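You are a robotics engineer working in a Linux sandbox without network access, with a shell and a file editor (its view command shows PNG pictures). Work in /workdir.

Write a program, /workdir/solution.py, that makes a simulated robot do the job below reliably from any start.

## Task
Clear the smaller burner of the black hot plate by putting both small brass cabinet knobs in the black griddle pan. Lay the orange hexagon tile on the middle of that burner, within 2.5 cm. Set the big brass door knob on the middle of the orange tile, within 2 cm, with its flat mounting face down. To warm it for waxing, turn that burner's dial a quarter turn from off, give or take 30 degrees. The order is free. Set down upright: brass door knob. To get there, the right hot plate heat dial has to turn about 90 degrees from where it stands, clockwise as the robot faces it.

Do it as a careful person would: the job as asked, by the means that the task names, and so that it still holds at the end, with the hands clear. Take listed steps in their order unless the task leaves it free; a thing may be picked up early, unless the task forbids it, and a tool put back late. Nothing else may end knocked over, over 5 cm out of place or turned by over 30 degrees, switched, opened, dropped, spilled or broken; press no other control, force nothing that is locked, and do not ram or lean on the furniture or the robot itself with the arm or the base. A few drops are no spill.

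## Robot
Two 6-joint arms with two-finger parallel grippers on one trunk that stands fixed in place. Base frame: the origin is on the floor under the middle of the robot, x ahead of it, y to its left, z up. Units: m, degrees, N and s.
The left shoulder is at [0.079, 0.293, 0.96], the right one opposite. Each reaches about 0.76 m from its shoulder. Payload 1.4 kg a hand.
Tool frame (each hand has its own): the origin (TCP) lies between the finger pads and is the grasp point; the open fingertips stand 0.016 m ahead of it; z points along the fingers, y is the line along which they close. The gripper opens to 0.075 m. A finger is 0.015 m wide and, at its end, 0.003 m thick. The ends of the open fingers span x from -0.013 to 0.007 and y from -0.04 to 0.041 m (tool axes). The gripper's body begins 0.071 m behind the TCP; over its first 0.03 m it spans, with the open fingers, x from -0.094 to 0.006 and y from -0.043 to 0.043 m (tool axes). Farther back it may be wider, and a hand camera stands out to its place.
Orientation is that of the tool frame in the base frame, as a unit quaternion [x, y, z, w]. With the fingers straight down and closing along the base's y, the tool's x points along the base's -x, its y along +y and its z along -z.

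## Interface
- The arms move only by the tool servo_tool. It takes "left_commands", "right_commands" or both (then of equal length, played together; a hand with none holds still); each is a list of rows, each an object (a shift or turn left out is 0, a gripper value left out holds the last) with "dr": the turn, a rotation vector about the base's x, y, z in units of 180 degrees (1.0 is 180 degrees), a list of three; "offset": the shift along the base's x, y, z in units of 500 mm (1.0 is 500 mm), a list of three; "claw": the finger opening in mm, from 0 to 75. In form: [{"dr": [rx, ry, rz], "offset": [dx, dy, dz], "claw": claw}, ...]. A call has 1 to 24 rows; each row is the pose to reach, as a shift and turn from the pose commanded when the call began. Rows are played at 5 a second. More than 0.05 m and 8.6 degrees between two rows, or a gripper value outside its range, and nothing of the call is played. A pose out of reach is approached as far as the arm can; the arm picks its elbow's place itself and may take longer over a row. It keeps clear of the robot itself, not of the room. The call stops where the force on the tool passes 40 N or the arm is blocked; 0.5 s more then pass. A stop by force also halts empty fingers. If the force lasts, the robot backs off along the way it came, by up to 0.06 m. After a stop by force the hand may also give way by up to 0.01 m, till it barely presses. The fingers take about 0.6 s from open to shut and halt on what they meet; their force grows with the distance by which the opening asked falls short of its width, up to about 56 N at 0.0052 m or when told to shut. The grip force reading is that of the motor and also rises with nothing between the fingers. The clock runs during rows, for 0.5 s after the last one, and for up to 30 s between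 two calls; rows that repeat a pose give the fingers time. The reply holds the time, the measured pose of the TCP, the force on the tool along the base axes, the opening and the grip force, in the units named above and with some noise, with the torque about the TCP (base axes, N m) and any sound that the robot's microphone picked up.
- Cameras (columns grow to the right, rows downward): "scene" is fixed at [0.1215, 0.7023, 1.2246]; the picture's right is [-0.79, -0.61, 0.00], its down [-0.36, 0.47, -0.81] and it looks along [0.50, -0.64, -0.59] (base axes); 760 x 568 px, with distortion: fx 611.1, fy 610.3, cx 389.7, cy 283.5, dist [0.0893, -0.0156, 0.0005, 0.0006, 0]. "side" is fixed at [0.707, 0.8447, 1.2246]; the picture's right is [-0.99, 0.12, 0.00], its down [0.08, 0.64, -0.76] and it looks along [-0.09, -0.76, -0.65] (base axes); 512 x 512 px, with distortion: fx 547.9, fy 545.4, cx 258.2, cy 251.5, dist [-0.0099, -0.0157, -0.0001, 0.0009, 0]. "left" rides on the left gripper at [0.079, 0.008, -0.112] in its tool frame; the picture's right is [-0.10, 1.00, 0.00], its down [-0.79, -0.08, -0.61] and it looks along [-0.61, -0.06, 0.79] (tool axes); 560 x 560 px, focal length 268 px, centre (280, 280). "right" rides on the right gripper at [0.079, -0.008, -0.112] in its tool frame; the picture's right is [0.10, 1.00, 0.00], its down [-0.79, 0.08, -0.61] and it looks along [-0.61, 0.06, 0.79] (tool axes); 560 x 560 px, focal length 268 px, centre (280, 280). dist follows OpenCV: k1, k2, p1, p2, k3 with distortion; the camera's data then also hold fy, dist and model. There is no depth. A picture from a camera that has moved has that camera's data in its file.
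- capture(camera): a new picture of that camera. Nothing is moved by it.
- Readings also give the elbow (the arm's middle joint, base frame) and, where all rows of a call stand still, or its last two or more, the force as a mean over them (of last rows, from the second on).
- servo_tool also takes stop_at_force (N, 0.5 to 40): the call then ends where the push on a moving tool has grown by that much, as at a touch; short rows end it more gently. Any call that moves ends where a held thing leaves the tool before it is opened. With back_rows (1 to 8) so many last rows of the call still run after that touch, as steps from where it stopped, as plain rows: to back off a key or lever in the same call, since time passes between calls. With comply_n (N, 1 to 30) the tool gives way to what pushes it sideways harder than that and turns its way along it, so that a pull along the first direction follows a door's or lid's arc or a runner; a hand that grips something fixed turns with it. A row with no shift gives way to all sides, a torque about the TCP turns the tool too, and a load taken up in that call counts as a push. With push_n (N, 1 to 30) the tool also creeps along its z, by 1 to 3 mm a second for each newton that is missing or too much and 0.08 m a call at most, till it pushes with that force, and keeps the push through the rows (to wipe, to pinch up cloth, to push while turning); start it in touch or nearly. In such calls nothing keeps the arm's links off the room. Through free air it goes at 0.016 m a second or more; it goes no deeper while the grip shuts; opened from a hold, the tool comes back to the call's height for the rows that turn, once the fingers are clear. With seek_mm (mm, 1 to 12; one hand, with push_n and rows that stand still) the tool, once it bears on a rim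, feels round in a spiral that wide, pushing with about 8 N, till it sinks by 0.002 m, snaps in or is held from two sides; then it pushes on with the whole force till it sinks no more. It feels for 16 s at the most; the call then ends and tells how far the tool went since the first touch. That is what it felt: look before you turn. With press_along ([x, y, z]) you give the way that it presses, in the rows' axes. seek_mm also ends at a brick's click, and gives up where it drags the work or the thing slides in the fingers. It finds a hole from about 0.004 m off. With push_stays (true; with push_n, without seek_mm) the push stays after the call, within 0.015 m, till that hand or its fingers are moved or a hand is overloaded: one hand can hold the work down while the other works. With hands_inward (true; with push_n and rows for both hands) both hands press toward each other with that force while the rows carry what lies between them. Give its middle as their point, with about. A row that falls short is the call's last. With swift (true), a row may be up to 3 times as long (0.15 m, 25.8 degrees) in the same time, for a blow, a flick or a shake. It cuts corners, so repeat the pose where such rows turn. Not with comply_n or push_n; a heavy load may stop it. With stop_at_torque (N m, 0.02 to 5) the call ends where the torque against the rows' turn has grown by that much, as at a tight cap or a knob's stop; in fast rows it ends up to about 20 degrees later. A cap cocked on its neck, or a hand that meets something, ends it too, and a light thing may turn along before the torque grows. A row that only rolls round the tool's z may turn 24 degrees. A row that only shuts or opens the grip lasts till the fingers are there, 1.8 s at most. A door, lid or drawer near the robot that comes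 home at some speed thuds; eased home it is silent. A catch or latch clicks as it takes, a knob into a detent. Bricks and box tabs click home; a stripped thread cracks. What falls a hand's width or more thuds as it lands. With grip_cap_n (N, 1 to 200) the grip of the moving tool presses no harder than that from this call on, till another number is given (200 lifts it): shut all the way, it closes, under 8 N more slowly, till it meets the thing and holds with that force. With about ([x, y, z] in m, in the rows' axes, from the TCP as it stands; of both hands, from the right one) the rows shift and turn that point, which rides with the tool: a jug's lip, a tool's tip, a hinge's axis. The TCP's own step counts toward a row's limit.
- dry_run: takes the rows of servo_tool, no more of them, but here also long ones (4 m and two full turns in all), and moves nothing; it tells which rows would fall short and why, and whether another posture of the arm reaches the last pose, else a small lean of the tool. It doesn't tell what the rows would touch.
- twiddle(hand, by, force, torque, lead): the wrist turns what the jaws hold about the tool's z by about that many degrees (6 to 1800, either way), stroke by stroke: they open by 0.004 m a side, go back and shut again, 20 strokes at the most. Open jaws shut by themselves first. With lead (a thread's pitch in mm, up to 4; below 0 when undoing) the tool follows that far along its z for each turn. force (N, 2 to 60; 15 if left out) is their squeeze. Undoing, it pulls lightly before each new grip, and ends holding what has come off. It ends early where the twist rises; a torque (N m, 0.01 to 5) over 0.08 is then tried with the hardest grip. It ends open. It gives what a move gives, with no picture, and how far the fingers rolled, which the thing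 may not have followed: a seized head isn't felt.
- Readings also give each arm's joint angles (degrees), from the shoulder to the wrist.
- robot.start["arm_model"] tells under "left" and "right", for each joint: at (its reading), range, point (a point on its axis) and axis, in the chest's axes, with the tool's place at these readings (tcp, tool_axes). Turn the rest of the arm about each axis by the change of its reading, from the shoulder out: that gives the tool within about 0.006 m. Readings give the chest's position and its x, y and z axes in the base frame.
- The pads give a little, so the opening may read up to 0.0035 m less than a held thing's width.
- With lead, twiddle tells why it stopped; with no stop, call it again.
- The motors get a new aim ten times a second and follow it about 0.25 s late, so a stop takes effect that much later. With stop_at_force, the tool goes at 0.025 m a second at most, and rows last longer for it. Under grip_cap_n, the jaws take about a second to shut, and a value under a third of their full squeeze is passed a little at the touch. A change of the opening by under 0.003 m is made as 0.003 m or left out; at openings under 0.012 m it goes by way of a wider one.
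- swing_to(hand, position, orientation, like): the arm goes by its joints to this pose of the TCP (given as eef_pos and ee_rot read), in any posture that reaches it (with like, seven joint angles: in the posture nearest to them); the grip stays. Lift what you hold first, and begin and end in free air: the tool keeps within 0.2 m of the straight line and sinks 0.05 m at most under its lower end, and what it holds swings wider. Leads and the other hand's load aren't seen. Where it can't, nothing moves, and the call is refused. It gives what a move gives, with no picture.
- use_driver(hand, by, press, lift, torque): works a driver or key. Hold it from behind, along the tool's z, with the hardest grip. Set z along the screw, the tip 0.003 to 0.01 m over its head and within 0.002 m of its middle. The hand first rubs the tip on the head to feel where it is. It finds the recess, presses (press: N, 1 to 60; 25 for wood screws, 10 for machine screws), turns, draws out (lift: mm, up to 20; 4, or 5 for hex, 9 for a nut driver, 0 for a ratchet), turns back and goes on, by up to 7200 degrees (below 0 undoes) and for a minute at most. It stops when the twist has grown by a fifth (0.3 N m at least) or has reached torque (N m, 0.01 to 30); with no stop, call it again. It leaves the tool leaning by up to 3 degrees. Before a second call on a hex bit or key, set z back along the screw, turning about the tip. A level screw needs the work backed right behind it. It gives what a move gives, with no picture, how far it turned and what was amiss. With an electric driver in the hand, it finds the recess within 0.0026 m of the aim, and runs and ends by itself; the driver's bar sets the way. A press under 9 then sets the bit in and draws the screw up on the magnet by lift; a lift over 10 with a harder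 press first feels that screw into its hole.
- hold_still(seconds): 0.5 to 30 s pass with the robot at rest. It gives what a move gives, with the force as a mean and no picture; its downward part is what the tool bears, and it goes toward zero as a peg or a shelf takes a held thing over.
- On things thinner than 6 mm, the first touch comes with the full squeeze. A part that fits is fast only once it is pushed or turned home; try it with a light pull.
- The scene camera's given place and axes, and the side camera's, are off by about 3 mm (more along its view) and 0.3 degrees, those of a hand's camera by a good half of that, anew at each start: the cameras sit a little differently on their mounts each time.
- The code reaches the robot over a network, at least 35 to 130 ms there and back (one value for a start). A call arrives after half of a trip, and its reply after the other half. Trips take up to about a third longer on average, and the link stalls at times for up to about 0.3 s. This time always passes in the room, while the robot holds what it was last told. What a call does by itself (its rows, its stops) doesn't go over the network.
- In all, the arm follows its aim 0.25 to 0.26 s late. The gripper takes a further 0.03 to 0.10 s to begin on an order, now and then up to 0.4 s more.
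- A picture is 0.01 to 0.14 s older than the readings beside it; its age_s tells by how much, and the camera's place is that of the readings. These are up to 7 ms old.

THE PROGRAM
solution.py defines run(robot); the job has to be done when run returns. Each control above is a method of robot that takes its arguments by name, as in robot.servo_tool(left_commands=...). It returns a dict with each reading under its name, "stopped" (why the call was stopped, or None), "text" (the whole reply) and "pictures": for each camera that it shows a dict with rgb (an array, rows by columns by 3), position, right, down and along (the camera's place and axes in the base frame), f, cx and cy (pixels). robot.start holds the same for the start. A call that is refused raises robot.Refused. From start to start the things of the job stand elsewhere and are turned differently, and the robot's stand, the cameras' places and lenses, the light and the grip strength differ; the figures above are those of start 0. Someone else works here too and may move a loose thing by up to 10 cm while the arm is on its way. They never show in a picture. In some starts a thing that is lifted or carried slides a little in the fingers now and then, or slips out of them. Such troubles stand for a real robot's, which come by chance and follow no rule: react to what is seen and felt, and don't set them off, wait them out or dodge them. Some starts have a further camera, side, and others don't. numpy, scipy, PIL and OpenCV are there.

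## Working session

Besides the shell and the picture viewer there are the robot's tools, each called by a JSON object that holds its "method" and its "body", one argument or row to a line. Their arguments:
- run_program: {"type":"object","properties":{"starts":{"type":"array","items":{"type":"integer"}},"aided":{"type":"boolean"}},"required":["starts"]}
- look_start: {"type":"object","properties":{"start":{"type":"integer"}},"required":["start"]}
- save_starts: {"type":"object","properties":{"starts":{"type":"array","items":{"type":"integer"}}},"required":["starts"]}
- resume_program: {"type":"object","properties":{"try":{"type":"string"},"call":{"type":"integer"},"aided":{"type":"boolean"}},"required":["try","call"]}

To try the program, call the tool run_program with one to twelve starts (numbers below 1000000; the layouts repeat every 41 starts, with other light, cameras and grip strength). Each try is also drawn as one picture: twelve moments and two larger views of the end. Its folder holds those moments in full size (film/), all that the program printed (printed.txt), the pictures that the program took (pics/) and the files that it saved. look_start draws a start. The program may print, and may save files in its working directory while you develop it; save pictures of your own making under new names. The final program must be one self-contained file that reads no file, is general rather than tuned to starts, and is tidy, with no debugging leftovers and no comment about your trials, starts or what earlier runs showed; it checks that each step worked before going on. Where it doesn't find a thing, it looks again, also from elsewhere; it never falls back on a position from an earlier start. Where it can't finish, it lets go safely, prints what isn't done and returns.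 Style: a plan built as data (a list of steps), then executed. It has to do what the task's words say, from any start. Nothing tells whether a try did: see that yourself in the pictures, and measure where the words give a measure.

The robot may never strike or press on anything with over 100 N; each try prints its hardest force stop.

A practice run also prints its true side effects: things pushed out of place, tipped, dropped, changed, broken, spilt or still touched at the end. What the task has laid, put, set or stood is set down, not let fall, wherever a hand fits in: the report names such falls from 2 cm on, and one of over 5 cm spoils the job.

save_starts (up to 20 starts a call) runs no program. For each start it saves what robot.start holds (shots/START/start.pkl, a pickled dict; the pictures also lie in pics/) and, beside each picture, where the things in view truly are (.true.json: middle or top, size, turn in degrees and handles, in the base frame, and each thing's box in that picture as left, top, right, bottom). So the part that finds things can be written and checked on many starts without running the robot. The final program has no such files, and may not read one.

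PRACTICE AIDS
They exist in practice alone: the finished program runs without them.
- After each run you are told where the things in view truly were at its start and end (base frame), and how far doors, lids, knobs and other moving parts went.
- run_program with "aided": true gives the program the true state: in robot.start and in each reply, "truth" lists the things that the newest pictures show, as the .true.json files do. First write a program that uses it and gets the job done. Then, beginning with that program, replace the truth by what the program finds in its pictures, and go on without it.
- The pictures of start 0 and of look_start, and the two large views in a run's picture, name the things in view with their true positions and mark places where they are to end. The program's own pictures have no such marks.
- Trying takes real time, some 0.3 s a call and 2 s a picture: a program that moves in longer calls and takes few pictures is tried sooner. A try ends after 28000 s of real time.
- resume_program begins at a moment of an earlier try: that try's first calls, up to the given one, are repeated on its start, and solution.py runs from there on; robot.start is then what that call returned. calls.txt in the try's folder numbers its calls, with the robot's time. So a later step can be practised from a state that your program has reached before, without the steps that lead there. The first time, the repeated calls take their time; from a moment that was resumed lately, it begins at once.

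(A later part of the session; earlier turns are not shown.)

```bash
cd /workdir/dev && cat wrap.py ld.py sm.sh lg.sh t11.py ed.py; ls; ls ..; ls ../tries 2>/dev/null | tail -20
```

```text
# ---- dev logging
import time as _time
np.set_printoptions(precision=1, suppress=True, linewidth=220)
_T = {}
_NAMES = {"tile": "hexagon floor tile", "door knob": "brass door knob", "first cabinet knob": "cabinet knob", "second cabinet knob": "cabinet knob"}
class _Proxy:
    def __init__(s, r): s._r = r; s.start = r.start; s.Refused = r.Refused; s.n = 0; s.eat(r.start)
    def eat(s, reply):
        seen = {}
        for t in reply.get('truth') or []: seen.setdefault(t['name'], []).append(t)
        for k, v in seen.items():
            if k in ('hexagon floor tile', 'brass door knob', 'cabinet knob', 'finish nail box', 'griddle pan', 'hot plate'):
                for t in v:
                    if not any(np.linalg.norm(np.subtract(t['centre'], o['centre'])) < .0025 for o in _T.get(k, [])):
                        print('      [%d] TRUE' % s.n, k, t['centre'], t.get('yaw'), t.get('tilt'))
            _T[k] = v if len(v) >= len(_T.get(k, [])) else v + [max(_T[k], key=lambda o: np.linalg.norm(np.subtract(o['centre'], v[0]['centre'])))]
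    def capture(s, **k): r = s._r.capture(**k); s.n += 1; s.eat(r); return r
    def servo_tool(s, **k):
        r = s._r.servo_tool(**k); s.n += 1
        odd = [l for l in r['text'].splitlines() if not l.startswith(('clock', 'left_', 'right_', 'chest', 'left joints allow', 'right joints allow', 'stops so far'))]
        if odd:
            side = 'left' if 'left_commands' in k else 'right'
            print('      [%d] TEXT' % s.n, ' | '.join(odd)[:400], r[side + '_joint angles'], r[side + '_eef_pos'])
        return r
    def __getattr__(s, name):
        f = getattr(s._r, name)
        def g(**k):
            r = f(**k); s.n += 1; print('      [%d] %s' % (s.n, name), ' | '.join(l for l in r['text'].splitlines() if not l.startswith(('clock', 'left_', 'right_', 'chest')))[:400]); return r
        return g
def _err(job, thing, middle=None):
    middle = thing.middle if middle is None else middle
    if middle is None: return 'LOST'
    if _NAMES[thing.name] not in _T: return str(job.site.local(middle) * 1e3)
    c = _T['right plate'][0]; R = turn(2, c['yaw'] + 90); loc = [(np.array(t['centre']) - [*c['top'][:2], .44]) @ R for t in _T[_NAMES[thing.name]]]
    e = job.site.local(middle) - loc
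    return 'e' + str(e[np.linalg.norm(e, axis=1).argmin()] * 1e3)
def _hook(cls, name, after):
    f = getattr(cls, name)
    def g(*a, **k):
        r = f(*a, **k); after(r, *a, **k); return r
    setattr(cls, name, g)
def _p(*a): print('   [%d]' % _P.n, *a)
def _desc(m):
    R = m.axes[-1]; return '%s c%.1f h%d p%d i%d' % (m.arm.side, m.cost, round(heading_of(R[:, 2])), round(-np.degrees(np.arcsin(R[2, 2]))), m.index)
_hook(Worker, 'observe', lambda r, j, v: _p('observe', [x.camera for x in v], ' '.join(t.name[:4] + ' ' + _err(j, t) for t in j.things)))
_hook(Worker, 'aim', lambda r, j, t, m: _p('aim', t.name, _err(j, t), 'shift', m.shift * 1e3, 'off', m.arm.offset))
_hook(Worker, 'travel', lambda r, j, m: _p('travel', _desc(m), 'err', (m.arm.pose()[0] - m.tcps[0]) * 1e3))
_hook(Worker, 'take', lambda r, j, a, t, *x: _p('took', t.name, r[0] * 1e3, 'w', a.opening(), 'err', (a.pose()[0] - a.goal()[0]) * 1e3))
def _held(r, j, a, t, h, v):
    tcp, tool = a.pose(); _p('held', h[0] * 1e3, '->', r[0] * 1e3, 'turn', spin_between(h[1], r[1]), 'before', _err(j, t, tcp + tool @ h[0]), 'after', _err(j, t, tcp + tool @ r[0]), 'w', a.opening())
_hook(Worker, 'check_hold', _held)
_hook(Worker, 'drag', lambda r, j, a, t, g: _p('dragged', t.name, _err(j, t)))
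_hook(Arm, 'settle', lambda r, a, *x, **k: _p('settle', r * 1e3, 'sag', a.sag))
_hook(Arm, 'grip', lambda r, a, *x, **k: _p('grip', np.array(x) * [1e3, 1][:len(x)], a.opening(), 'err', (a.pose()[0] - a.goal()[0]) * 1e3, 'F', a.reading('contact_force')))
_hook(Site, 'survey', lambda r, s, *x: _p('survey', r, s.values[[0, 1, 2]] * 1e3, s.values[3].round(1), 'pan', s.local(s.pose('pan')[:3])[:2] * 1e3, 'corner', s.local(s.pose('counter')[:3])[:2] * 1e3, s.values[21:27], s.values[27:33]))
import pickle as _pk
_U = []
def _upd(r, s, v, afresh=False):
    if r < .3 or afresh: _p('update %.2f' % r, afresh, s.arms[v.camera].offset)
    a = s.arms[v.camera]; k = SLOTS[v.camera]
    _U.append(dict(n=_P.n, side=v.camera, r=r, q=v.joints, off=a.offset.copy(), cov=s.spread[np.ix_(k, k)], sense=a.sense.copy(), load=a.load, values=s.values.copy(), replies={x: {k: w for k, w in b.reply.items() if k not in ('pictures', 'truth', 'arm_model')} for x, b in s.arms.items()})); _pk.dump(_U, open('upd.pkl', 'wb'))
    im = cv2.resize((255 * (v.rgb / 255.) ** .6 * (.6 + .4 * v.free[..., None])).astype(np.uint8), None, fx=1.5, fy=1.5, interpolation=cv2.INTER_CUBIC)
    P = s.tracer([v])(v, s.values[None])[0, :, :2]
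    for u in P[v.sample(v.free, P) > 0]: cv2.circle(im, tuple(((u + .5) * 1.5).astype(int)), 1, (0, 255, 0), -1)
    cv2.imwrite('v%03d.jpg' % _P.n, im[::-1, ::-1, ::-1])
_hook(Site, 'update', _upd)
_rd = read_dial
def read_dial(*a):
    r = _rd(*a); t = _T.get('right hot plate heat dial'); _p('dial', np.array(r) * [1, 100], t and round(210 - t[0]['now'], 1)); return r
_run = run
def run(robot):
    global _P
    _P = _Proxy(robot); t0 = _time.process_time(); _run(_P); print('cpu', round(_time.process_time() - t0))
_run1 = run
def run(robot):
    _run1(robot); print(' ' * 2500)
import glob,os
exec(''.join(open(f'/workdir/dev/p{k}.py').read() for k in range(1,10) if os.path.exists(f'/workdir/dev/p{k}.py')))
from util import start,truth,frame,save
import time,sys
np.set_printoptions(precision=1,suppress=True,linewidth=220)
class Fake:
    def __init__(s,n,side=True):
        s.start=start(n)
        if not side: s.start['pictures'].pop('side',0)
    def capture(s,camera): return s.start
def show(site,v,k=1.0,extra=None):
    im=cv2.resize((255*(v.rgb/255.)**.6*(.6+.4*v.free[...,None])).astype(np.uint8),None,fx=k,fy=k,interpolation=cv2.INTER_CUBIC)
    P=site.tracer([v])(v,site.values[None])[0,:,:2]
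    for u in P[v.sample(v.free,P)>0]: cv2.circle(im,tuple(((u+.5)*k).astype(int)),1,(0,255,0),-1)
    if extra is not None:
        for u in v.pixels(extra): cv2.circle(im,tuple(((u+.5)*k).astype(int)),1,(255,0,255),-1)
    return im[::-1,::-1] if v.camera in SIDES else im
def mont(ims,cols,h=400,name='c1.png'):
    ims=[cv2.resize(i,(int(i.shape[1]*h/i.shape[0]),h),interpolation=cv2.INTER_AREA) for i in ims]
    rows=[np.hstack(ims[i:i+cols]) for i in range(0,len(ims),cols)]; W=max(r.shape[1] for r in rows)
    save(name,np.vstack([np.pad(r,((0,0),(0,W-r.shape[1]),(0,0))) for r in rows]))
_view=Site.view
def _v(s,camera,reply=None):
    if reply is None: return _view(s,camera)
    r=s.robot
    class C: capture=staticmethod(lambda camera:reply)
    s.robot=C; v=_view(s,camera); s.robot=r; return v
Site.view=_v
#!/bin/bash
# sm.sh run-prefix : one line of steps for each start
for d in /workdir/runs/$1_*; do echo "$(basename $d): $(grep -E '^(Next|Trouble|Not done|The job|Traceback|[A-Za-z]*Error)|dragged' $d/printed.txt | sed -E 's/Next: one.*/K1/; s/Next: both.*/K2/; s/Next: the tile drawn.*/draw/; s/Next: the tile on the burner$/lay/; s/Next: the tile on the burner.s.*/nudge/; s/Next: the door.*/door/; s/Next: the dial.*/dial/; s/.*dragged.*/(drag)/; s/Trouble: (.{0,70}).*/{\1}/; s/The job is done./DONE/' | tr '\n' ' ' | cut -c1-700)"; done
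#!/bin/bash
# lg.sh run [from-regex] [to-regex]
grep -vE '^\s*$|TEXT stops so far: [0-9]+, the hardest at [0-9]+ N \[' /workdir/runs/$1/printed.txt | cut -c1-190 | sed -n "/${2:-.}/,/${3:-^cpu}/p"
from ld import *
np.set_printoptions(precision=3,suppress=True,linewidth=220)
def desc(m,k=-1):
    R=m.axes[k]; return '%s c%.1f h%d p%d'%(m.arm.side[0].upper(),m.cost,round(heading_of(R[:,2])),round(-np.degrees(np.arcsin(R[2,2]))))
def tr(f):
    try: return f()
    except Trouble as e: return 'XXXX'
rng=np.random.default_rng(int(sys.argv[2]) if len(sys.argv)>2 else 0)
for n in eval(sys.argv[1]):
    r=Fake(n); j=Job(r); A=j.arms; S=j.site; c,R=frame(n); h=heading_of(R[:,0]); t0=time.time()
    if len(sys.argv)>2:
        c=c+rng.normal(size=3)*.002
        for a in A: a.offset=rng.normal(size=6)*[1,.9,.9,1.8,1.8,2.5]
    S.values[:9]=[*c[:2],.44+c[2],h,*(c+R@[-.02,.24,0])[:2],*(c+R@[-.2396,-.415,0])[:2],h]
    j.box=Solid(S.point([-.14,-.235,0]),BOX_HALF,.49+c[2],h); tile,door,k1,k2=j.things; T=truth(n)
    for t in (tile,door,k1,k2): t.axes=np.eye(3)
    tile.middle=S.point([-.14,-.235,.0535]); tile.axes=turn(2,h+30); door.middle=np.array([t['centre'] for t in T if 'door' in t['name']][0])
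    k1.middle=S.point([-.05,.015,.0875]); k2.middle=S.point([.01,.035,.0875]); out=[]
    def carry(th,g,goals):
        a,b,p=plan_carry(A,g,th.middle,goals,j.free_spots(th),j.obstacles(th)); th.middle=p; out.append(desc(a)+'>c%.1f'%b.cost)
    def push(m): tile.middle=tile.middle+m.slide; out.append('push %d w%d '%(m.opening*1e3,heading_of(m.slide)-h)+desc(m))
    def lay():
        m=cheapest(j.scoops(),''); a=m.arm; a.pose=lambda:m.pose(-1)
        l=plan_lay(a,m.axes[-1],np.array([0,0,.04]),turn(0,90),j.burner(),j.obstacles(tile)); s=l.index//130*5; out.append('scoop '+desc(m)+' lay '+desc(l)+' s%d'%s)
        tile.middle=j.burner()+.0035*Z-s/1e3*level(bearing(a,j.burner()))
    def dl(_):
        m,s=plan_turn(A,S.point(DIAL_FOOT),h,90-j.dial,j.obstacles()); j.dial+=s; out.append('dial '+desc(m,2)+' %d'%s)
    j.carry,j.push=carry,push
    for _ in range(14):
        st=next((s for s in PLAN if not s.done(j)),None)
        if st is None: break
        try: {Job.lay_tile:lambda _:lay(),Job.turn_dial:dl}.get(st.action,st.action)(j)
        except Trouble as e: out.append('XXXX '+str(e)); break
    print(n,c[:2],'|'.join(out),'%.0fs'%(time.time()-t0),flush=True)
def ed(f, *pairs):
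    s = open('/workdir/dev/' + f).read()
    for a, b in zip(pairs[::2], pairs[1::2]):
        assert s.count(a) == 1, (f, s.count(a), a)
        s = s.replace(a, b)
    open('/workdir/dev/' + f, 'w').write(s)
an2.py
an3.py
an4.py
b1.py
b2.py
b3.py
b4.py
b5.py
b6.py
b7.py
ba.py
bak1
bm.py
c1.png
c1.py
c2.png
c2.py
c3.png
c4.png
cal10.pkl
cal2.pkl
crops.py
d1.py
dim.pkl
e.py
e1.py
e2.py
e3.py
e4.py
e5.py
e6.py
e7.py
ed.py
ef.py
eh.py
ff1.pkl
ff2.pkl
fing.pkl
fingM.pkl
kin0.py
ld.py
lg.sh
lib0.py
m0.png
m1.png
m10.pkl
m13.pkl
m2.png
mk.sh
mont.py
o1.txt
o2.txt
of.py
ov.py
p1.py
p2.py
p3.py
p4.py
p5.py
p6.py
p7.py
p8.py
p9.py
pm.py
probe.pkl
probe2.pkl
pv.py
pv2.py
pv3.py
pv4.py
pv5.py
pv6.py
pv7.py
pv8.py
pv9.py
reach.py
rp.py
s1.py
s2.py
sm.sh
sol_now.py
st103.pkl
st106.pkl
st120.pkl
st97.pkl
str.pkl
sv.py
sv2.py
sv3.py
sweep.py
t1.py
t10.py
t11.py
t12.py
t13.py
t14.py
t15.py
t2.py
t20.py
t21.py
t22.py
t23.py
t24.py
t25.py
t3.py
t30.py
t4.py
t44.py
t45.py
t46.py
t47.py
t48.py
t49.py
t5.py
t50.py
t51.py
t52.py
t6.py
t7.py
t8.py
t9.py
top.py
tw.py
util.py
vv.py
wrap.py
zoom.py
zz.py
dev
pics
runs
shots
solution.py
start0
```

```bash
cd /workdir/dev && ls ../runs | tail -30; ./sm.sh 042; ./lg.sh 042_start28 'Next: the tile' | head -70; cat util.py; ls ../shots | wc -l
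```

```text
036_start97
037_start103
038_start103
039_start106
040_start106
040_start107
040_start83
040_start9
041_start103
041_start106
041_start120
041_start97
042_start0
042_start103
042_start11
042_start17
042_start18
042_start27
042_start28
042_start32
042_start36
042_start5
042_start6
042_start7
043_start17
044_start17
045_start103
045_start17
045_start20
045_start5
042_start0: K1 {the second cabinet knob is no longer where it was} K1 K1 K2 draw lay door dial dial DONE 
042_start103: K1 {the left arm was stopped: stopped in row 4 (left hand): the held thing} K1 K2 (drag) K2 draw lay door dial DONE 
042_start11: K1 K2 draw lay door {the right arm was stopped: stopped in row 7 (right hand): the held thi} door (drag) door (drag) door (drag) door (drag) door (drag) door {the right arm was stopped: stopped in row 5 (right hand): the held thi} Not done: the door knob upright on the tile's middle; the dial a quarter turn from off 
042_start17: K1 K2 {the fingers did not meet the first cabinet knob} K2 {the fingers did not meet the first cabinet knob} Trouble while letting go: the left arm was stopped: stopped in row 8 (left hand): the arm was blocked; the commanded pose is now the measured one K2 {the left arm is not where it was sent} Trouble while letting go: the left arm was stopped: stopped in row 8 (left hand): the arm was blocked; the commanded pose is now the measured one K2 {the left arm is not where it was sent} Trouble while letting go: the left arm fell short {the left arm is not where it was sent} K2 {the fingers did not meet the first cabinet knob} Trouble while letting go: the left arm was stopped: stopped in row 8 (
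042_start18: K1 K2 (drag) K2 {the left arm was stopped: stopped in row 4 (left hand): the held thing} K2 draw lay door dial DONE 
042_start27: K1 K2 draw lay door (drag) door (drag) door dial dial DONE 
042_start28: K1 {the right arm was stopped: stopped in row 4 (right hand): the held thi} K1 {the right arm was stopped: stopped in row 4 (right hand): the held thi} K1 K2 lay {the fingers did not get hold of the tile} draw {the right arm was stopped: stopped in row 8 (right hand): the force on} draw {the right arm was stopped: stopped in row 8 (right hand): the force on} draw {the right arm was stopped: stopped in row 8 (right hand): the force on} draw {the right arm was stopped: stopped in row 8 (right hand): the force on} draw {the right arm was stopped: stopped in row 8 (right hand): the force on} draw draw draw {the right arm was stopped: stopped in row 8 (right hand): the force on} Not done: the til
042_start32: K1 {the second cabinet knob is no longer where it was} K1 K2 draw lay door (drag) door (drag) door dial dial DONE 
042_start36: K1 {the right arm was stopped: stopped in row 4 (right hand): the held thi} K1 {the right arm was stopped: stopped in row 8 (right hand): the arm was } K2 {the right arm was stopped: stopped in row 3 (right hand): the held thi} K2 draw lay door dial dial {the dial does not stand as reckoned} dial DONE 
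042_start5: K1 K2 draw lay door dial DONE 
042_start6: K1 K2 {the second cabinet knob is no longer where it was} K2 draw draw lay door dial DONE 
042_start7: K1 K2 draw lay door dial DONE 
Next: the tile on the burner
   [96] travel right c4.2 h178 p45 i186 err [ 0.7 -1.3 -1.9]
   [97] aim tile e[-1.8 -0.7  0.1] shift [-1.4 -3.9  3.4] off [-0.5  0.2  0.  -2.7 -1.3  3. ]
   [98] settle [-0.1  0.2  0.9] sag [ 0.3 -0.7  1.  -0.8 -0.2 -0.3]
   [101] settle [-5.9  3.4 -1.3] sag [-0.1 -0.7  1.  -1.2  0.6 -0.4]
   [104] grip [  0. 200.] 0.0 err [-2.5 -1.5 -2.8] F [1.4, -0.8, -1.8]
Trouble: the fingers did not get hold of the tile
   [105] travel right c0.0 h-32 p80 i322 err [-4.  -2.9  0.5]
      [106] TRUE hexagon floor tile [0.175, -0.519, 0.493] 144.0 0
      [106] TRUE finish nail box [0.194, -0.514, 0.465] 130.0 0
   [106] update 0.53 True [-0.7  0.2  0.  -2.  -0.8  3.5]
   [108] observe ['right', 'scene', 'side'] tile e[-0.7 -3.9  0.1] door e[-0.9 -2.3  0. ] firs e[ 0.9 -0.6 -0. ] seco e[ 0.5 -0.8 -0. ]
Next: the tile drawn over an edge
   [109] travel right c4.4 h-52 p75 i20 err [-1.3 -3.6 -0. ]
   [110] aim tile e[-0.5 -3.8  0.1] shift [-1.3  2.7 -0.9] off [-0.4  0.3  0.5 -1.6 -1.2  3.5]
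   [113] settle [0.5 0.2 0.8] sag [ 0.2 -0.5  0.7 -0.4 -0.2 -0.1]
      [114] TEXT stopped in row 8 (right hand): the force on the tool passed its limit at 40 N (the readings are from after the stop); the commanded pose is now the measured one [-59.5, 80.4
Trouble: the right arm was stopped: stopped in row 8 (right hand): the force on the tool passed its limit at 40 N (the readings are from after the stop); the commanded pose is now the measur
   [115] grip [65.1] 0.0651 err [-1.3 -1.8  0.1] F [-0.3, -0.4, 1.1]
   [118] travel right c0.0 h-32 p80 i322 err [-2.4  3.6 -1.1]
   [119] update 0.52 True [-0.5  0.3  0.3 -2.2 -0.9  3.6]
   [121] observe ['right', 'scene', 'side'] tile e[-0.8 -3.4  0.1] door e[-0.7 -2.8  0. ] firs e[ 1.1 -0.5 -0. ] seco e[ 0.7 -0.7 -0. ]
Next: the tile drawn over an edge
   [122] travel right c4.5 h-52 p75 i20 err [ 1.  -2.7 -0.7]
   [123] aim tile e[-0.7 -3.4 -0. ] shift [-1.3  2.7 -0.9] off [-0.4  0.4  0.6 -1.9 -1.2  3.5]
   [126] settle [ 0.6 -0.9  0. ] sag [ 0.2 -0.7  0.6 -0.3 -0.2 -0. ]
      [127] TEXT stopped in row 8 (right hand): the force on the tool passed its limit at 40 N (the readings are from after the stop); the commanded pose is now the measured one [-59.6, 80.4
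Trouble: the right arm was stopped: stopped in row 8 (right hand): the force on the tool passed its limit at 40 N (the readings are from after the stop); the commanded pose is now the measur
   [128] grip [65.1] 0.0651 err [-0.7 -1.2 -0.1] F [-0.6, 0.8, 0.6]
   [131] travel right c0.0 h-32 p80 i322 err [-1.2  2.7 -1.6]
   [132] update 0.52 True [-0.4  0.3  0.4 -2.4 -0.9  3.7]
   [134] observe ['right', 'scene', 'side'] tile e[-0.4 -3.   0. ] door e[-0.6 -2.8  0. ] firs e[ 0.8 -0.  -0. ] seco e[ 0.7 -0.6 -0. ]
Next: the tile drawn over an edge
   [135] travel right c4.5 h-52 p75 i20 err [ 0.4 -1.7 -2.2]
   [136] aim tile e[-0.3 -3.  -0. ] shift [-1.7  3.3 -1.2] off [-0.4  0.5  0.7 -2.  -1.1  3.6]
   [138] settle [-0.   0.9  0.8] sag [ 0.3 -0.7  0.6  0.  -0.1  0.1]
      [139] TEXT stopped in row 8 (right hand): the force on the tool passed its limit at 40 N (the readings are from after the stop); the commanded pose is now the measured one [-59.5, 80.4
Trouble: the right arm was stopped: stopped in row 8 (right hand): the force on the tool passed its limit at 40 N (the readings are from after the stop); the commanded pose is now the measur
   [140] grip [65.1] 0.0651 err [-0.1 -0.8 -0.2] F [0.2, -0.4, 1.0]
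   [143] travel right c0.0 h-32 p80 i322 err [-1.9  3.5 -0.6]
   [144] update 0.55 True [-0.4  0.4  0.5 -2.5 -0.8  3.8]
   [146] observe ['right', 'scene', 'side'] tile e[-0.6 -3.3 -0. ] door e[-0.5 -2.7  0. ] firs e[ 0.5 -0.3 -0. ] seco e[ 0.4 -0.2 -0. ]
Next: the tile drawn over an edge
   [147] travel right c4.5 h-52 p75 i20 err [-0.1 -1.3 -1.7]
   [148] aim tile e[-0.6 -3.3 -0.1] shift [-1.2  3.2 -1.1] off [-0.4  0.5  0.7 -2.1 -1.1  3.6]
   [153] settle [ 1.6 -1.5  1.2] sag [ 0.3 -0.7  0.2  0.4 -0.1  0.2]
      [154] TEXT stopped in row 8 (right hand): the force on the tool passed its limit at 40 N (the readings are from after the stop); the commanded pose is now the measured one [-59.5, 80.4
Trouble: the right arm was stopped: stopped in row 8 (right hand): the force on the tool passed its limit at 40 N (the readings are from after the stop); the commanded pose is now the measur
   [155] grip [65.1] 0.0651 err [-1.1 -0.4 -0.1] F [0.0, -0.5, 2.0]
   [158] travel right c0.0 h-32 p80 i322 err [-2.4  3.4 -0.8]
   [159] update 0.51 True [-0.4  0.4  0.5 -2.5 -0.7  3.8]
   [161] observe ['right', 'scene', 'side'] tile e[-0.2 -3.6 -0.1] door e[-0.4 -2.7  0. ] firs e[ 0.5 -0.3 -0. ] seco e[ 1.2  0.5 -0. ]
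Next: the tile drawn over an edge
   [162] travel right c4.5 h-52 p75 i20 err [-0.5 -0.3 -2.7]
   [163] aim tile e[-0.1 -3.6 -0.1] shift [-1.2  3.2 -1.1] off [-0.3  0.5  0.8 -2.2 -1.1  3.7]
   [168] settle [ 1.1 -2.7  1.6] sag [ 0.4 -0.7  0.   0.4 -0.2  0.3]
      [169] TEXT stopped in row 8 (right hand): the force on the tool passed its limit at 40 N (the readings are from after the stop); the commanded pose is now the measured one [-59.3, 80.4
Trouble: the right arm was stopped: stopped in row 8 (right hand): the force on the tool passed its limit at 40 N (the readings are from after the stop); the commanded pose is now the measur
   [170] grip [65.1] 0.0648 err [-0.4 -0.9  0. ] F [0.3, -0.3, 0.9]
   [173] travel right c0.0 h-32 p80 i322 err [-1.   4.5 -0.1]
   [174] update 0.53 True [-0.3  0.4  0.6 -2.6 -0.8  3.9]
   [176] observe ['right', 'scene', 'side'] tile e[-0.1 -4.3 -0.1] door e[-0.7 -3.   0. ] firs e[ 0.6 -0.3 -0. ] seco e[ 0.9  0.2 -0. ]
Next: the tile drawn over an edge
   [177] travel right c4.6 h-52 p75 i20 err [-0.5 -4.6 -2.9]
   [178] aim tile e[-0.1 -4.3 -0.2] shift [-1.2  3.2 -1. ] off [-0.3  0.6  0.8 -2.2 -1.   3.7]
   [180] settle [0.6 0.4 1.1] sag [ 0.4 -0.7 -0.1  0.5 -0.1  0.5]
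      [185] TRUE hexagon floor tile [0.176, -0.511, 0.493] 142.0 0
      [185] TRUE finish nail box [0.192, -0.51, 0.465] 131.0 0
   [187] observe ['right', 'scene', 'side'] tile e[-2.2 -3.4 -0.2] door e[-1.  -1.9  0. ] firs e[-0.1  0.5 -0. ] seco e[-0.2  0.6 -0. ]
Next: the tile drawn over an edge
import pickle, json, glob, os
import numpy as np, cv2
def start(n): return pickle.load(open(f'/workdir/shots/{n}/start.pkl','rb'))
def truth(n):
    out=[]
    for f in sorted(glob.glob(f'/workdir/shots/{n}/pics/*.true.json')):
        for t in json.load(open(f))['things']:
            c=t.get('centre',t.get('top'))
            if not any(o['name']==t['name'] and o.get('centre',o.get('top'))==c for o in out): out.append(t)
    return out
def save(name,rgb): cv2.imwrite(name,np.ascontiguousarray(rgb[...,::-1]))
def project(p,X):
    X=np.asarray(X,float); d=X-np.asarray(p['position']); 
    z=d@np.asarray(p['along']); x=d@np.asarray(p['right'])/z; y=d@np.asarray(p['down'])/z
    if 'dist' in p:
        k1,k2,p1,p2,k3=p['dist']; r2=x*x+y*y; g=1+k1*r2+k2*r2*r2+k3*r2**3
        x,y=x*g+2*p1*x*y+p2*(r2+2*x*x),y*g+p1*(r2+2*y*y)+2*p2*x*y
    return np.stack([p['f']*x+p['cx'],p.get('fy',p['f'])*y+p['cy']],-1)
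def frame(n):
    hp=[t for t in truth(n) if t['name']=='right plate'][0]; a=np.radians(hp['yaw']+90)
    c=np.array([hp['top'][0],hp['top'][1],0]); return c,np.array([[np.cos(a),-np.sin(a),0],[np.sin(a),np.cos(a),0],[0,0,1]])
60
```

```bash
cd /workdir/dev && OMP_NUM_THREADS=1 python t11.py "[17,28,11,20]"
```

```text
17 [0.64  0.015] L c0.0 h-27 p52>c0.0|L c0.6 h-23 p36>c0.4|push 70 w-180 R c1.6 h0 p75|scoop R c0.3 h-22 p18 lay R c0.1 h29 p31 s0|R c0.6 h19 p32>c0.6|dial L c2.0 h-27 p25 90 22s
28 [ 0.463 -0.442] R c0.0 h-14 p56>c0.0|R c0.0 h-16 p52>c0.0|push 70 w180 R c2.3 h-45 p75|scoop R c1.1 h-90 p21 lay R c0.2 h-34 p34 s0|R c0.0 h-62 p56>c0.0|dial R c4.3 h-59 p14 45|dial R c0.3 h-59 p14 45 19s
11 [0.64  0.015] L c0.0 h-27 p52>c0.0|L c0.6 h-23 p36>c0.4|push 70 w-180 R c1.6 h0 p75|scoop R c0.3 h-22 p18 lay R c0.1 h29 p31 s0|R c0.6 h19 p32>c0.6|dial L c2.0 h-27 p25 90 23s
20 [0.69  0.065] L c0.1 h-21 p44>c0.1|L c10.5 h-17 p28>c9.8|push 70 w-180 R c11.4 h0 p60|scoop R c9.2 h-7 p21 lay R c9.1 h45 p34 s50|push 0 w30 L c0.3 h-50 p35|push 0 w30 L c0.4 h-50 p40|R c9.7 h10 p36>c9.4|L c0.8 h-37 p28>c1.7|dial L c4.3 h-8 p24 45|dial L c0.3 h-8 p24 45 18s
```

```bash
cd /workdir/dev && ./lg.sh 042_start28 . 'Next: the tile' | head -80; ls ../runs/042_start28 | head -30; ls ../runs/042_start28/pics | head -60
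```

```text
      [0] TRUE cabinet knob [0.438, -0.396, 0.527] 135.0 0
      [0] TRUE cabinet knob [0.495, -0.424, 0.527] 135.0 0
      [0] TRUE griddle pan [0.638, -0.331, 0.537] -75.0 0
      [0] TRUE hexagon floor tile [0.198, -0.509, 0.493] 135.0 0
      [0] TRUE brass door knob [0.252, -0.655, 0.472] 119.0 0
      [0] TRUE hot plate [0.548, -0.35, 0.477] -135.0 0
      [0] TRUE finish nail box [0.198, -0.509, 0.465] 135.0 0
   [4] survey True [ 463.7 -441.4  441.4] -45.0 pan [-20.  239.9] corner [-240.1 -416.5] [ 0.1 -0.  -0.  -3.1  0.9  0.8] [-0.1  0.   0.  -2.2 -0.5  3.6]
   [5] travel left c0.1 h10 p90 i12 err [0.1 0.3 1.8]
   [6] travel right c0.0 h-32 p80 i322 err [-2.5  0.5 -0.3]
   [8] travel right c0.1 h-10 p90 i12 err [ 1.1 -0.   0.6]
   [10] travel left c1.0 h-57 p60 i304 err [-0.1  1.1 -2.7]
   [11] survey True [ 464.2 -440.5  442.5] -45.0 pan [-20.5 239.5] corner [-240.3 -417.6] [ 0.1 -0.  -0.1 -3.   0.9  0.7] [-0.3  0.1  0.1 -2.4 -1.   3.5]
   [11] observe ['right', 'left', 'scene', 'side'] tile e[-0.2 -3.6  0.5] door e[-0.  -3.7  0. ] firs e[0.  0.  0.5] seco e[ 0.5 -0.2  0.5]
   [14] observe ['left', 'scene', 'side'] tile e[-0.7 -1.5  0.5] door e[-0.2 -1.9  0. ] firs e[0.2 0.  0.5] seco e[0.2 0.1 0.5]
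Next: one cabinet knob in the pan
   [16] travel left c0.1 h10 p90 i12 err [-0.   0.4  1.5]
   [17] travel right c0.0 h-13 p56 i0 err [-3.9  1.1 -3.6]
   [18] aim first cabinet knob e[-0.1 -0.1  0.5] shift [-0.5 -4.   0.2] off [-0.2  0.2  0.2 -1.7 -1.   3.8]
   [20] aim first cabinet knob e[-0.3 -0.1  0.5] shift [-0.4 -4.5  0.6] off [-0.2  0.2  0.1 -1.6 -0.9  3.7]
   [21] settle [-0.4  1.4  0. ] sag [-0.1 -0.1 -0.   0.  -0.3 -0.1]
   [22] grip [36.   6.5] 0.037 err [ 1.1 -0.1 -0. ] F [0.9, 0.5, -1.6]
   [22] settle [-1.1  0.1  0. ] sag [-0.1 -0.1 -0.   0.  -0.3 -0.1]
   [23] grip [32.   6.5] 0.0329 err [ 0.9 -0.6 -0.1] F [0.1, -0.4, -1.4]
      [24] TEXT stopped in row 4 (right hand): the held thing left the tool; the commanded pose is now the measured one [-13.8, 79.3, 0.0, 110.8, -42.9, 90.3, -4.7] [0.4366, -0.3971, 0.5314]
Trouble: the right arm was stopped: stopped in row 4 (right hand): the held thing left the tool; the commanded pose is now the measured one
   [25] grip [47.8] 0.0478 err [ 0.1  0.1 -0.2] F [0.0, -0.2, 0.0]
   [28] travel right c0.0 h-31 p80 i322 err [-1.   1.6  0.8]
   [29] update 0.56 True [-0.3  0.2  0.2 -2.  -1.   3.6]
   [31] observe ['right', 'scene', 'side'] tile e[-0.4 -4.9  0.4] door e[-1.3 -3.8  0. ] firs e[ 0.2 -0.9  0.5] seco e[-0.1 -0.4  0.5]
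Next: one cabinet knob in the pan
   [32] travel right c0.0 h-13 p56 i0 err [ 0.3 -0.1 -2.8]
   [33] aim first cabinet knob e[ 0.2 -0.9  0.5] shift [ 0.2 -1.5  0.4] off [-0.4  0.1 -0.1 -1.6 -1.   3.6]
   [35] aim first cabinet knob e[ 0.1 -0.9  0.4] shift [-0.3 -3.5  0.6] off [-0.3  0.2 -0.  -1.5 -1.   3.6]
   [36] settle [-0.4  1.2  0.3] sag [-0.  -0.3  0.2 -0.2 -0.6 -0.4]
   [37] grip [36.   6.5] 0.0367 err [-1.4  0.8 -0.3] F [0.5, -0.9, -0.9]
   [38] settle [ 0.7 -0.   0.3] sag [-0.  -0.3  0.2 -0.2 -0.5 -0.4]
   [39] grip [32.   6.5] 0.0327 err [ 0.4  0.4 -0. ] F [-0.9, -0.6, -1.5]
      [40] TEXT stopped in row 4 (right hand): the held thing left the tool; the commanded pose is now the measured one [-13.7, 79.2, 0.0, 111.2, -43.3, 90.5, -4.5] [0.4357, -0.3968, 0.532]
Trouble: the right arm was stopped: stopped in row 4 (right hand): the held thing left the tool; the commanded pose is now the measured one
   [41] grip [47.5] 0.0475 err [ 0.  -0.6 -0.2] F [0.2, -0.8, -0.2]
   [44] travel right c0.0 h-31 p80 i322 err [-0.3 -0.9 -0.3]
   [45] update 0.55 True [-0.4  0.2  0.1 -1.9 -1.1  3.5]
   [47] observe ['right', 'scene', 'side'] tile e[-0.7 -4.9  0.3] door e[-0.9 -3.9  0. ] firs e[ 0.3 -1.3  0.5] seco e[-0.3 -1.2  0.5]
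Next: one cabinet knob in the pan
   [48] travel right c0.0 h-14 p56 i0 err [-0.4  0.2 -0.5]
   [49] aim first cabinet knob e[ 0.3 -1.3  0.5] shift [ 0.2 -1.   0.4] off [-0.5  0.1 -0.2 -1.5 -1.   3.5]
   [51] aim first cabinet knob e[ 0.2 -1.3  0.5] shift [-0.1 -2.   0.5] off [-0.4  0.1 -0.3 -1.3 -1.1  3.4]
   [53] settle [0.4 0.4 0.6] sag [ 0.1 -0.6  0.4 -0.2 -0.6 -0.5]
   [54] grip [36.   6.5] 0.0367 err [-2.5  1.2 -1.4] F [0.1, -0.6, -2.5]
   [55] settle [ 0.9 -0.   0.6] sag [ 0.1 -0.6  0.4 -0.3 -0.6 -0.5]
   [56] grip [32.   6.5] 0.0327 err [-0.5  0.4  0.1] F [0.8, -0.8, -1.7]
   [57] grip [28.   6.5] 0.0273 err [-0.7  0.7 -0.2] F [-0.6, -0.4, -1.5]
   [58] grip [24.   6.5] 0.0281 err [-0.1  0.5  0.1] F [0.5, -0.4, -0.6]
   [59] grip [ 0. 18.] 0.0278 err [-0.9  0.6 -0.2] F [-0.2, 0.0, 0.7]
   [60] took first cabinet knob [-2.  -0.  10.1] w 0.0278 err [-0.4 -0.1  1.3]
   [61] travel right c0.0 h2 p56 i0 err [-1.5  1.2  0.1]
      [62] TRUE cabinet knob [0.591, -0.282, 0.556] 153.0 1
   [62] held [-2.  -0.  10.1] -> [-2.  -0.   8.1] turn [ 0. -0. -0.] before e[-0.1 -2.1 -0.2] after e[-0.8 -2.9  1.4] w 0.0278
   [65] settle [-1.   0.5  0.1] sag [-0.1 -0.2  0.1 -0.4 -0.6 -0.4]
   [67] grip [50.] 0.05 err [ 4.4 -0.9  4.4] F [-1.8, -1.1, 1.5]
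      [70] TRUE cabinet knob [0.6, -0.281, 0.532] 154.0 0
   [72] observe ['right', 'scene', 'side'] tile e[-1.5 -0.5  0.2] door e[-1.7 -0.3  0. ] firs e[ 0.5 -0.4 -0. ] seco e[ 0.4 -0.4  0.5]
Next: both cabinet knobs in the pan
   [73] travel right c0.0 h-15 p56 i0 err [-0.7 -0.7  0.2]
   [74] aim second cabinet knob e[ 0.4 -0.4  0.5] shift [-1.2 -3.4 -0.5] off [-0.5  0.1  0.  -1.4 -1.1  3.4]
   [76] aim second cabinet knob e[ 0.4 -0.4  0.5] shift [-1.2 -3.9 -0.7] off [-0.5  0.1 -0.  -1.4 -1.1  3.5]
   [77] settle [-0.8  0.9 -0.3] sag [ 0.1 -0.3 -0.  -0.1 -0.6 -0.5]
   [78] grip [36.   6.5] 0.037 err [1.9 0.2 0.9] F [-0.7, -0.5, -0.4]
   [79] settle [-1.2 -0.2 -0.6] sag [ 0.1 -0.3 -0.  -0.1 -0.6 -0.5]
   [80] grip [32.   6.5] 0.0308 err [ 0.8 -0.1  0.5] F [-1.8, 1.1, 1.6]
   [81] grip [28.   6.5] 0.0281 err [0.9 0.1 0.5] F [-0.6, -0.3, 1.3]
   [82] grip [24.   6.5] 0.0281 err [0.9 0.1 0.5] F [-0.7, -0.5, -0.1]
   [83] grip [ 0. 18.] 0.0278 err [ 1.  -0.1  0.5] F [-1.2, 0.2, 0.5]
   [84] took second cabinet knob [ 1.1 -0.   9.4] w 0.0278 err [ 0.   0.1 -0.5]
   [85] travel right c0.0 h8 p56 i0 err [0.2 1.4 0.8]
      [86] TRUE cabinet knob [0.617, -0.223, 0.558] 159.0 0
   [86] held [ 1.1 -0.   9.4] -> [0.1 0.  9.4] turn [-0.  0. -0.] before e[ 0.5 -1.1 -1.1] after e[ 1.  -0.4 -0.6] w 0.0278
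   [87] settle [ 0.9 -0.8 -0.1] sag [ 0.  -0.2 -0.1 -0.4 -0.6 -0.6]
   [89] grip [50.] 0.05 err [2.2 0.1 2. ] F [-0.8, -0.1, 1.1]
calls.txt
film
film.png
pics
printed.txt
solution.py
upd.pkl
v012.jpg
v018.jpg
v020.jpg
v029.jpg
v033.jpg
v035.jpg
v045.jpg
v049.jpg
v051.jpg
v062.jpg
v070.jpg
v074.jpg
v076.jpg
v086.jpg
v092.jpg
v097.jpg
v106.jpg
v110.jpg
v119.jpg
v123.jpg
v132.jpg
v136.jpg
v144.jpg
000_left.json
000_left.png
000_right.json
000_right.png
000_scene.json
000_scene.png
000_side.json
000_side.png
001_scene.json
001_scene.png
002_side.json
002_side.png
003_left.json
003_left.png
004_right.json
004_right.png
008_right.json
008_right.png
014_left.json
014_left.png
015_left.json
015_left.png
017_scene.json
017_scene.png
018_side.json
018_side.png
024_right.json
024_right.png
026_right.json
026_right.png
038_right.json
038_right.png
039_scene.json
039_scene.png
040_side.json
040_side.png
043_right.json
043_right.png
045_right.json
045_right.png
058_right.json
058_right.png
059_scene.json
059_scene.png
060_side.json
060_side.png
063_right.json
063_right.png
065_right.json
065_right.png
078_right.json
078_right.png
088_right.json
088_right.png
089_scene.json
089_scene.png
090_side.json
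090_side.png
093_right.json
093_right.png
```

```bash
cd /workdir/dev && python - <<'E'
import cv2,numpy as np
d='/workdir/runs/042_start28/'
a=[cv2.imread(d+'pics/089_scene.png'),cv2.imread(d+'pics/090_side.png'),cv2.imread(d+'v092.jpg'),cv2.imread(d+'v097.jpg'),cv2.imread(d+'v106.jpg'),cv2.imread(d+'v110.jpg')]
a=[cv2.resize(i,(int(i.shape[1]*500/i.shape[0]),500)) for i in a]
r=[np.hstack(a[:3]),np.hstack(a[3:])]; W=max(x.shape[1] for x in r)
cv2.imwrite('c1.png',np.vstack([np.pad(x,((0,0),(0,W-x.shape[1]),(0,0))) for x in r]))
E
```

```text
(no output)
```

View /workdir/dev/c1.png

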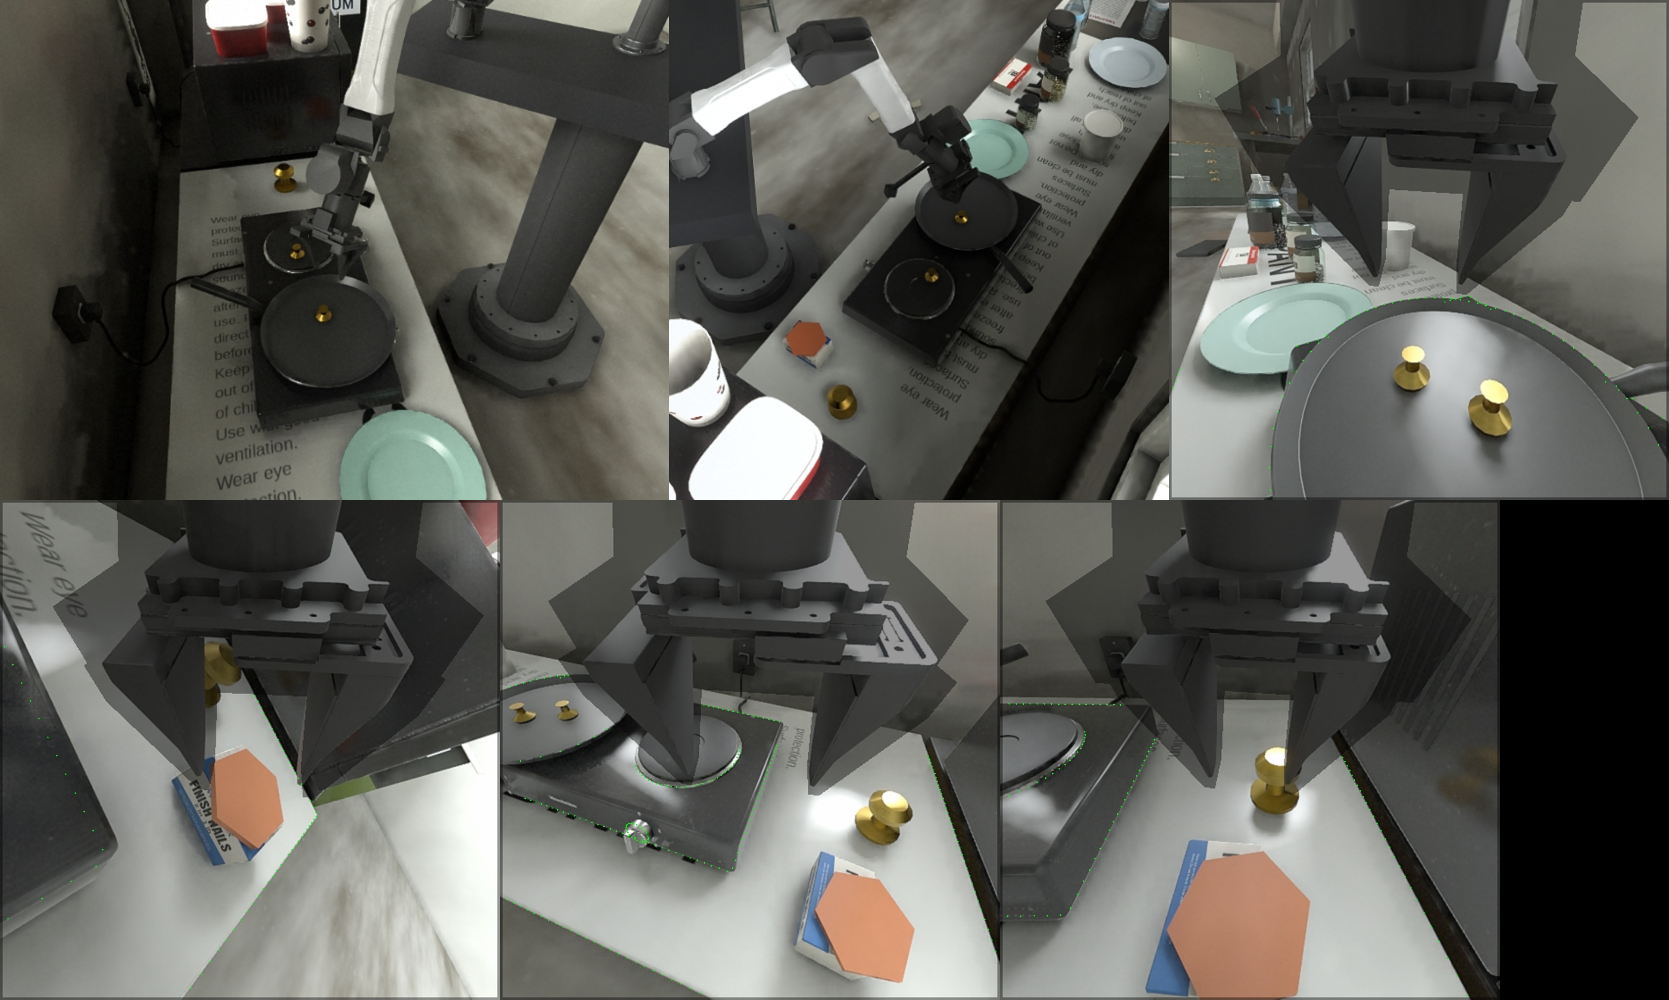

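```bash
cd /workdir/dev && python - <<'E'
import cv2,numpy as np
d='/workdir/runs/042_start28/'
def crop(f,c,s):
    i=cv2.imread(d+f); i=i[max(c[1]-s,0):c[1]+s,max(c[0]-s,0):c[0]+s]; return cv2.resize(i,(500,500),interpolation=cv2.INTER_CUBIC)
a=[crop('v097.jpg',(390,520),130),crop('v106.jpg',(610,690),140),crop('v110.jpg',(400,690),150),crop('pics/090_side.png',(142,350),40),crop('v012.jpg',(420,420),420),crop('pics/008_right.png',(280,280),280)]
r=[np.hstack(a[:3]),np.hstack(a[3:])]
cv2.imwrite('c1.png',np.vstack(r))
E
```

```text
(no output)
```

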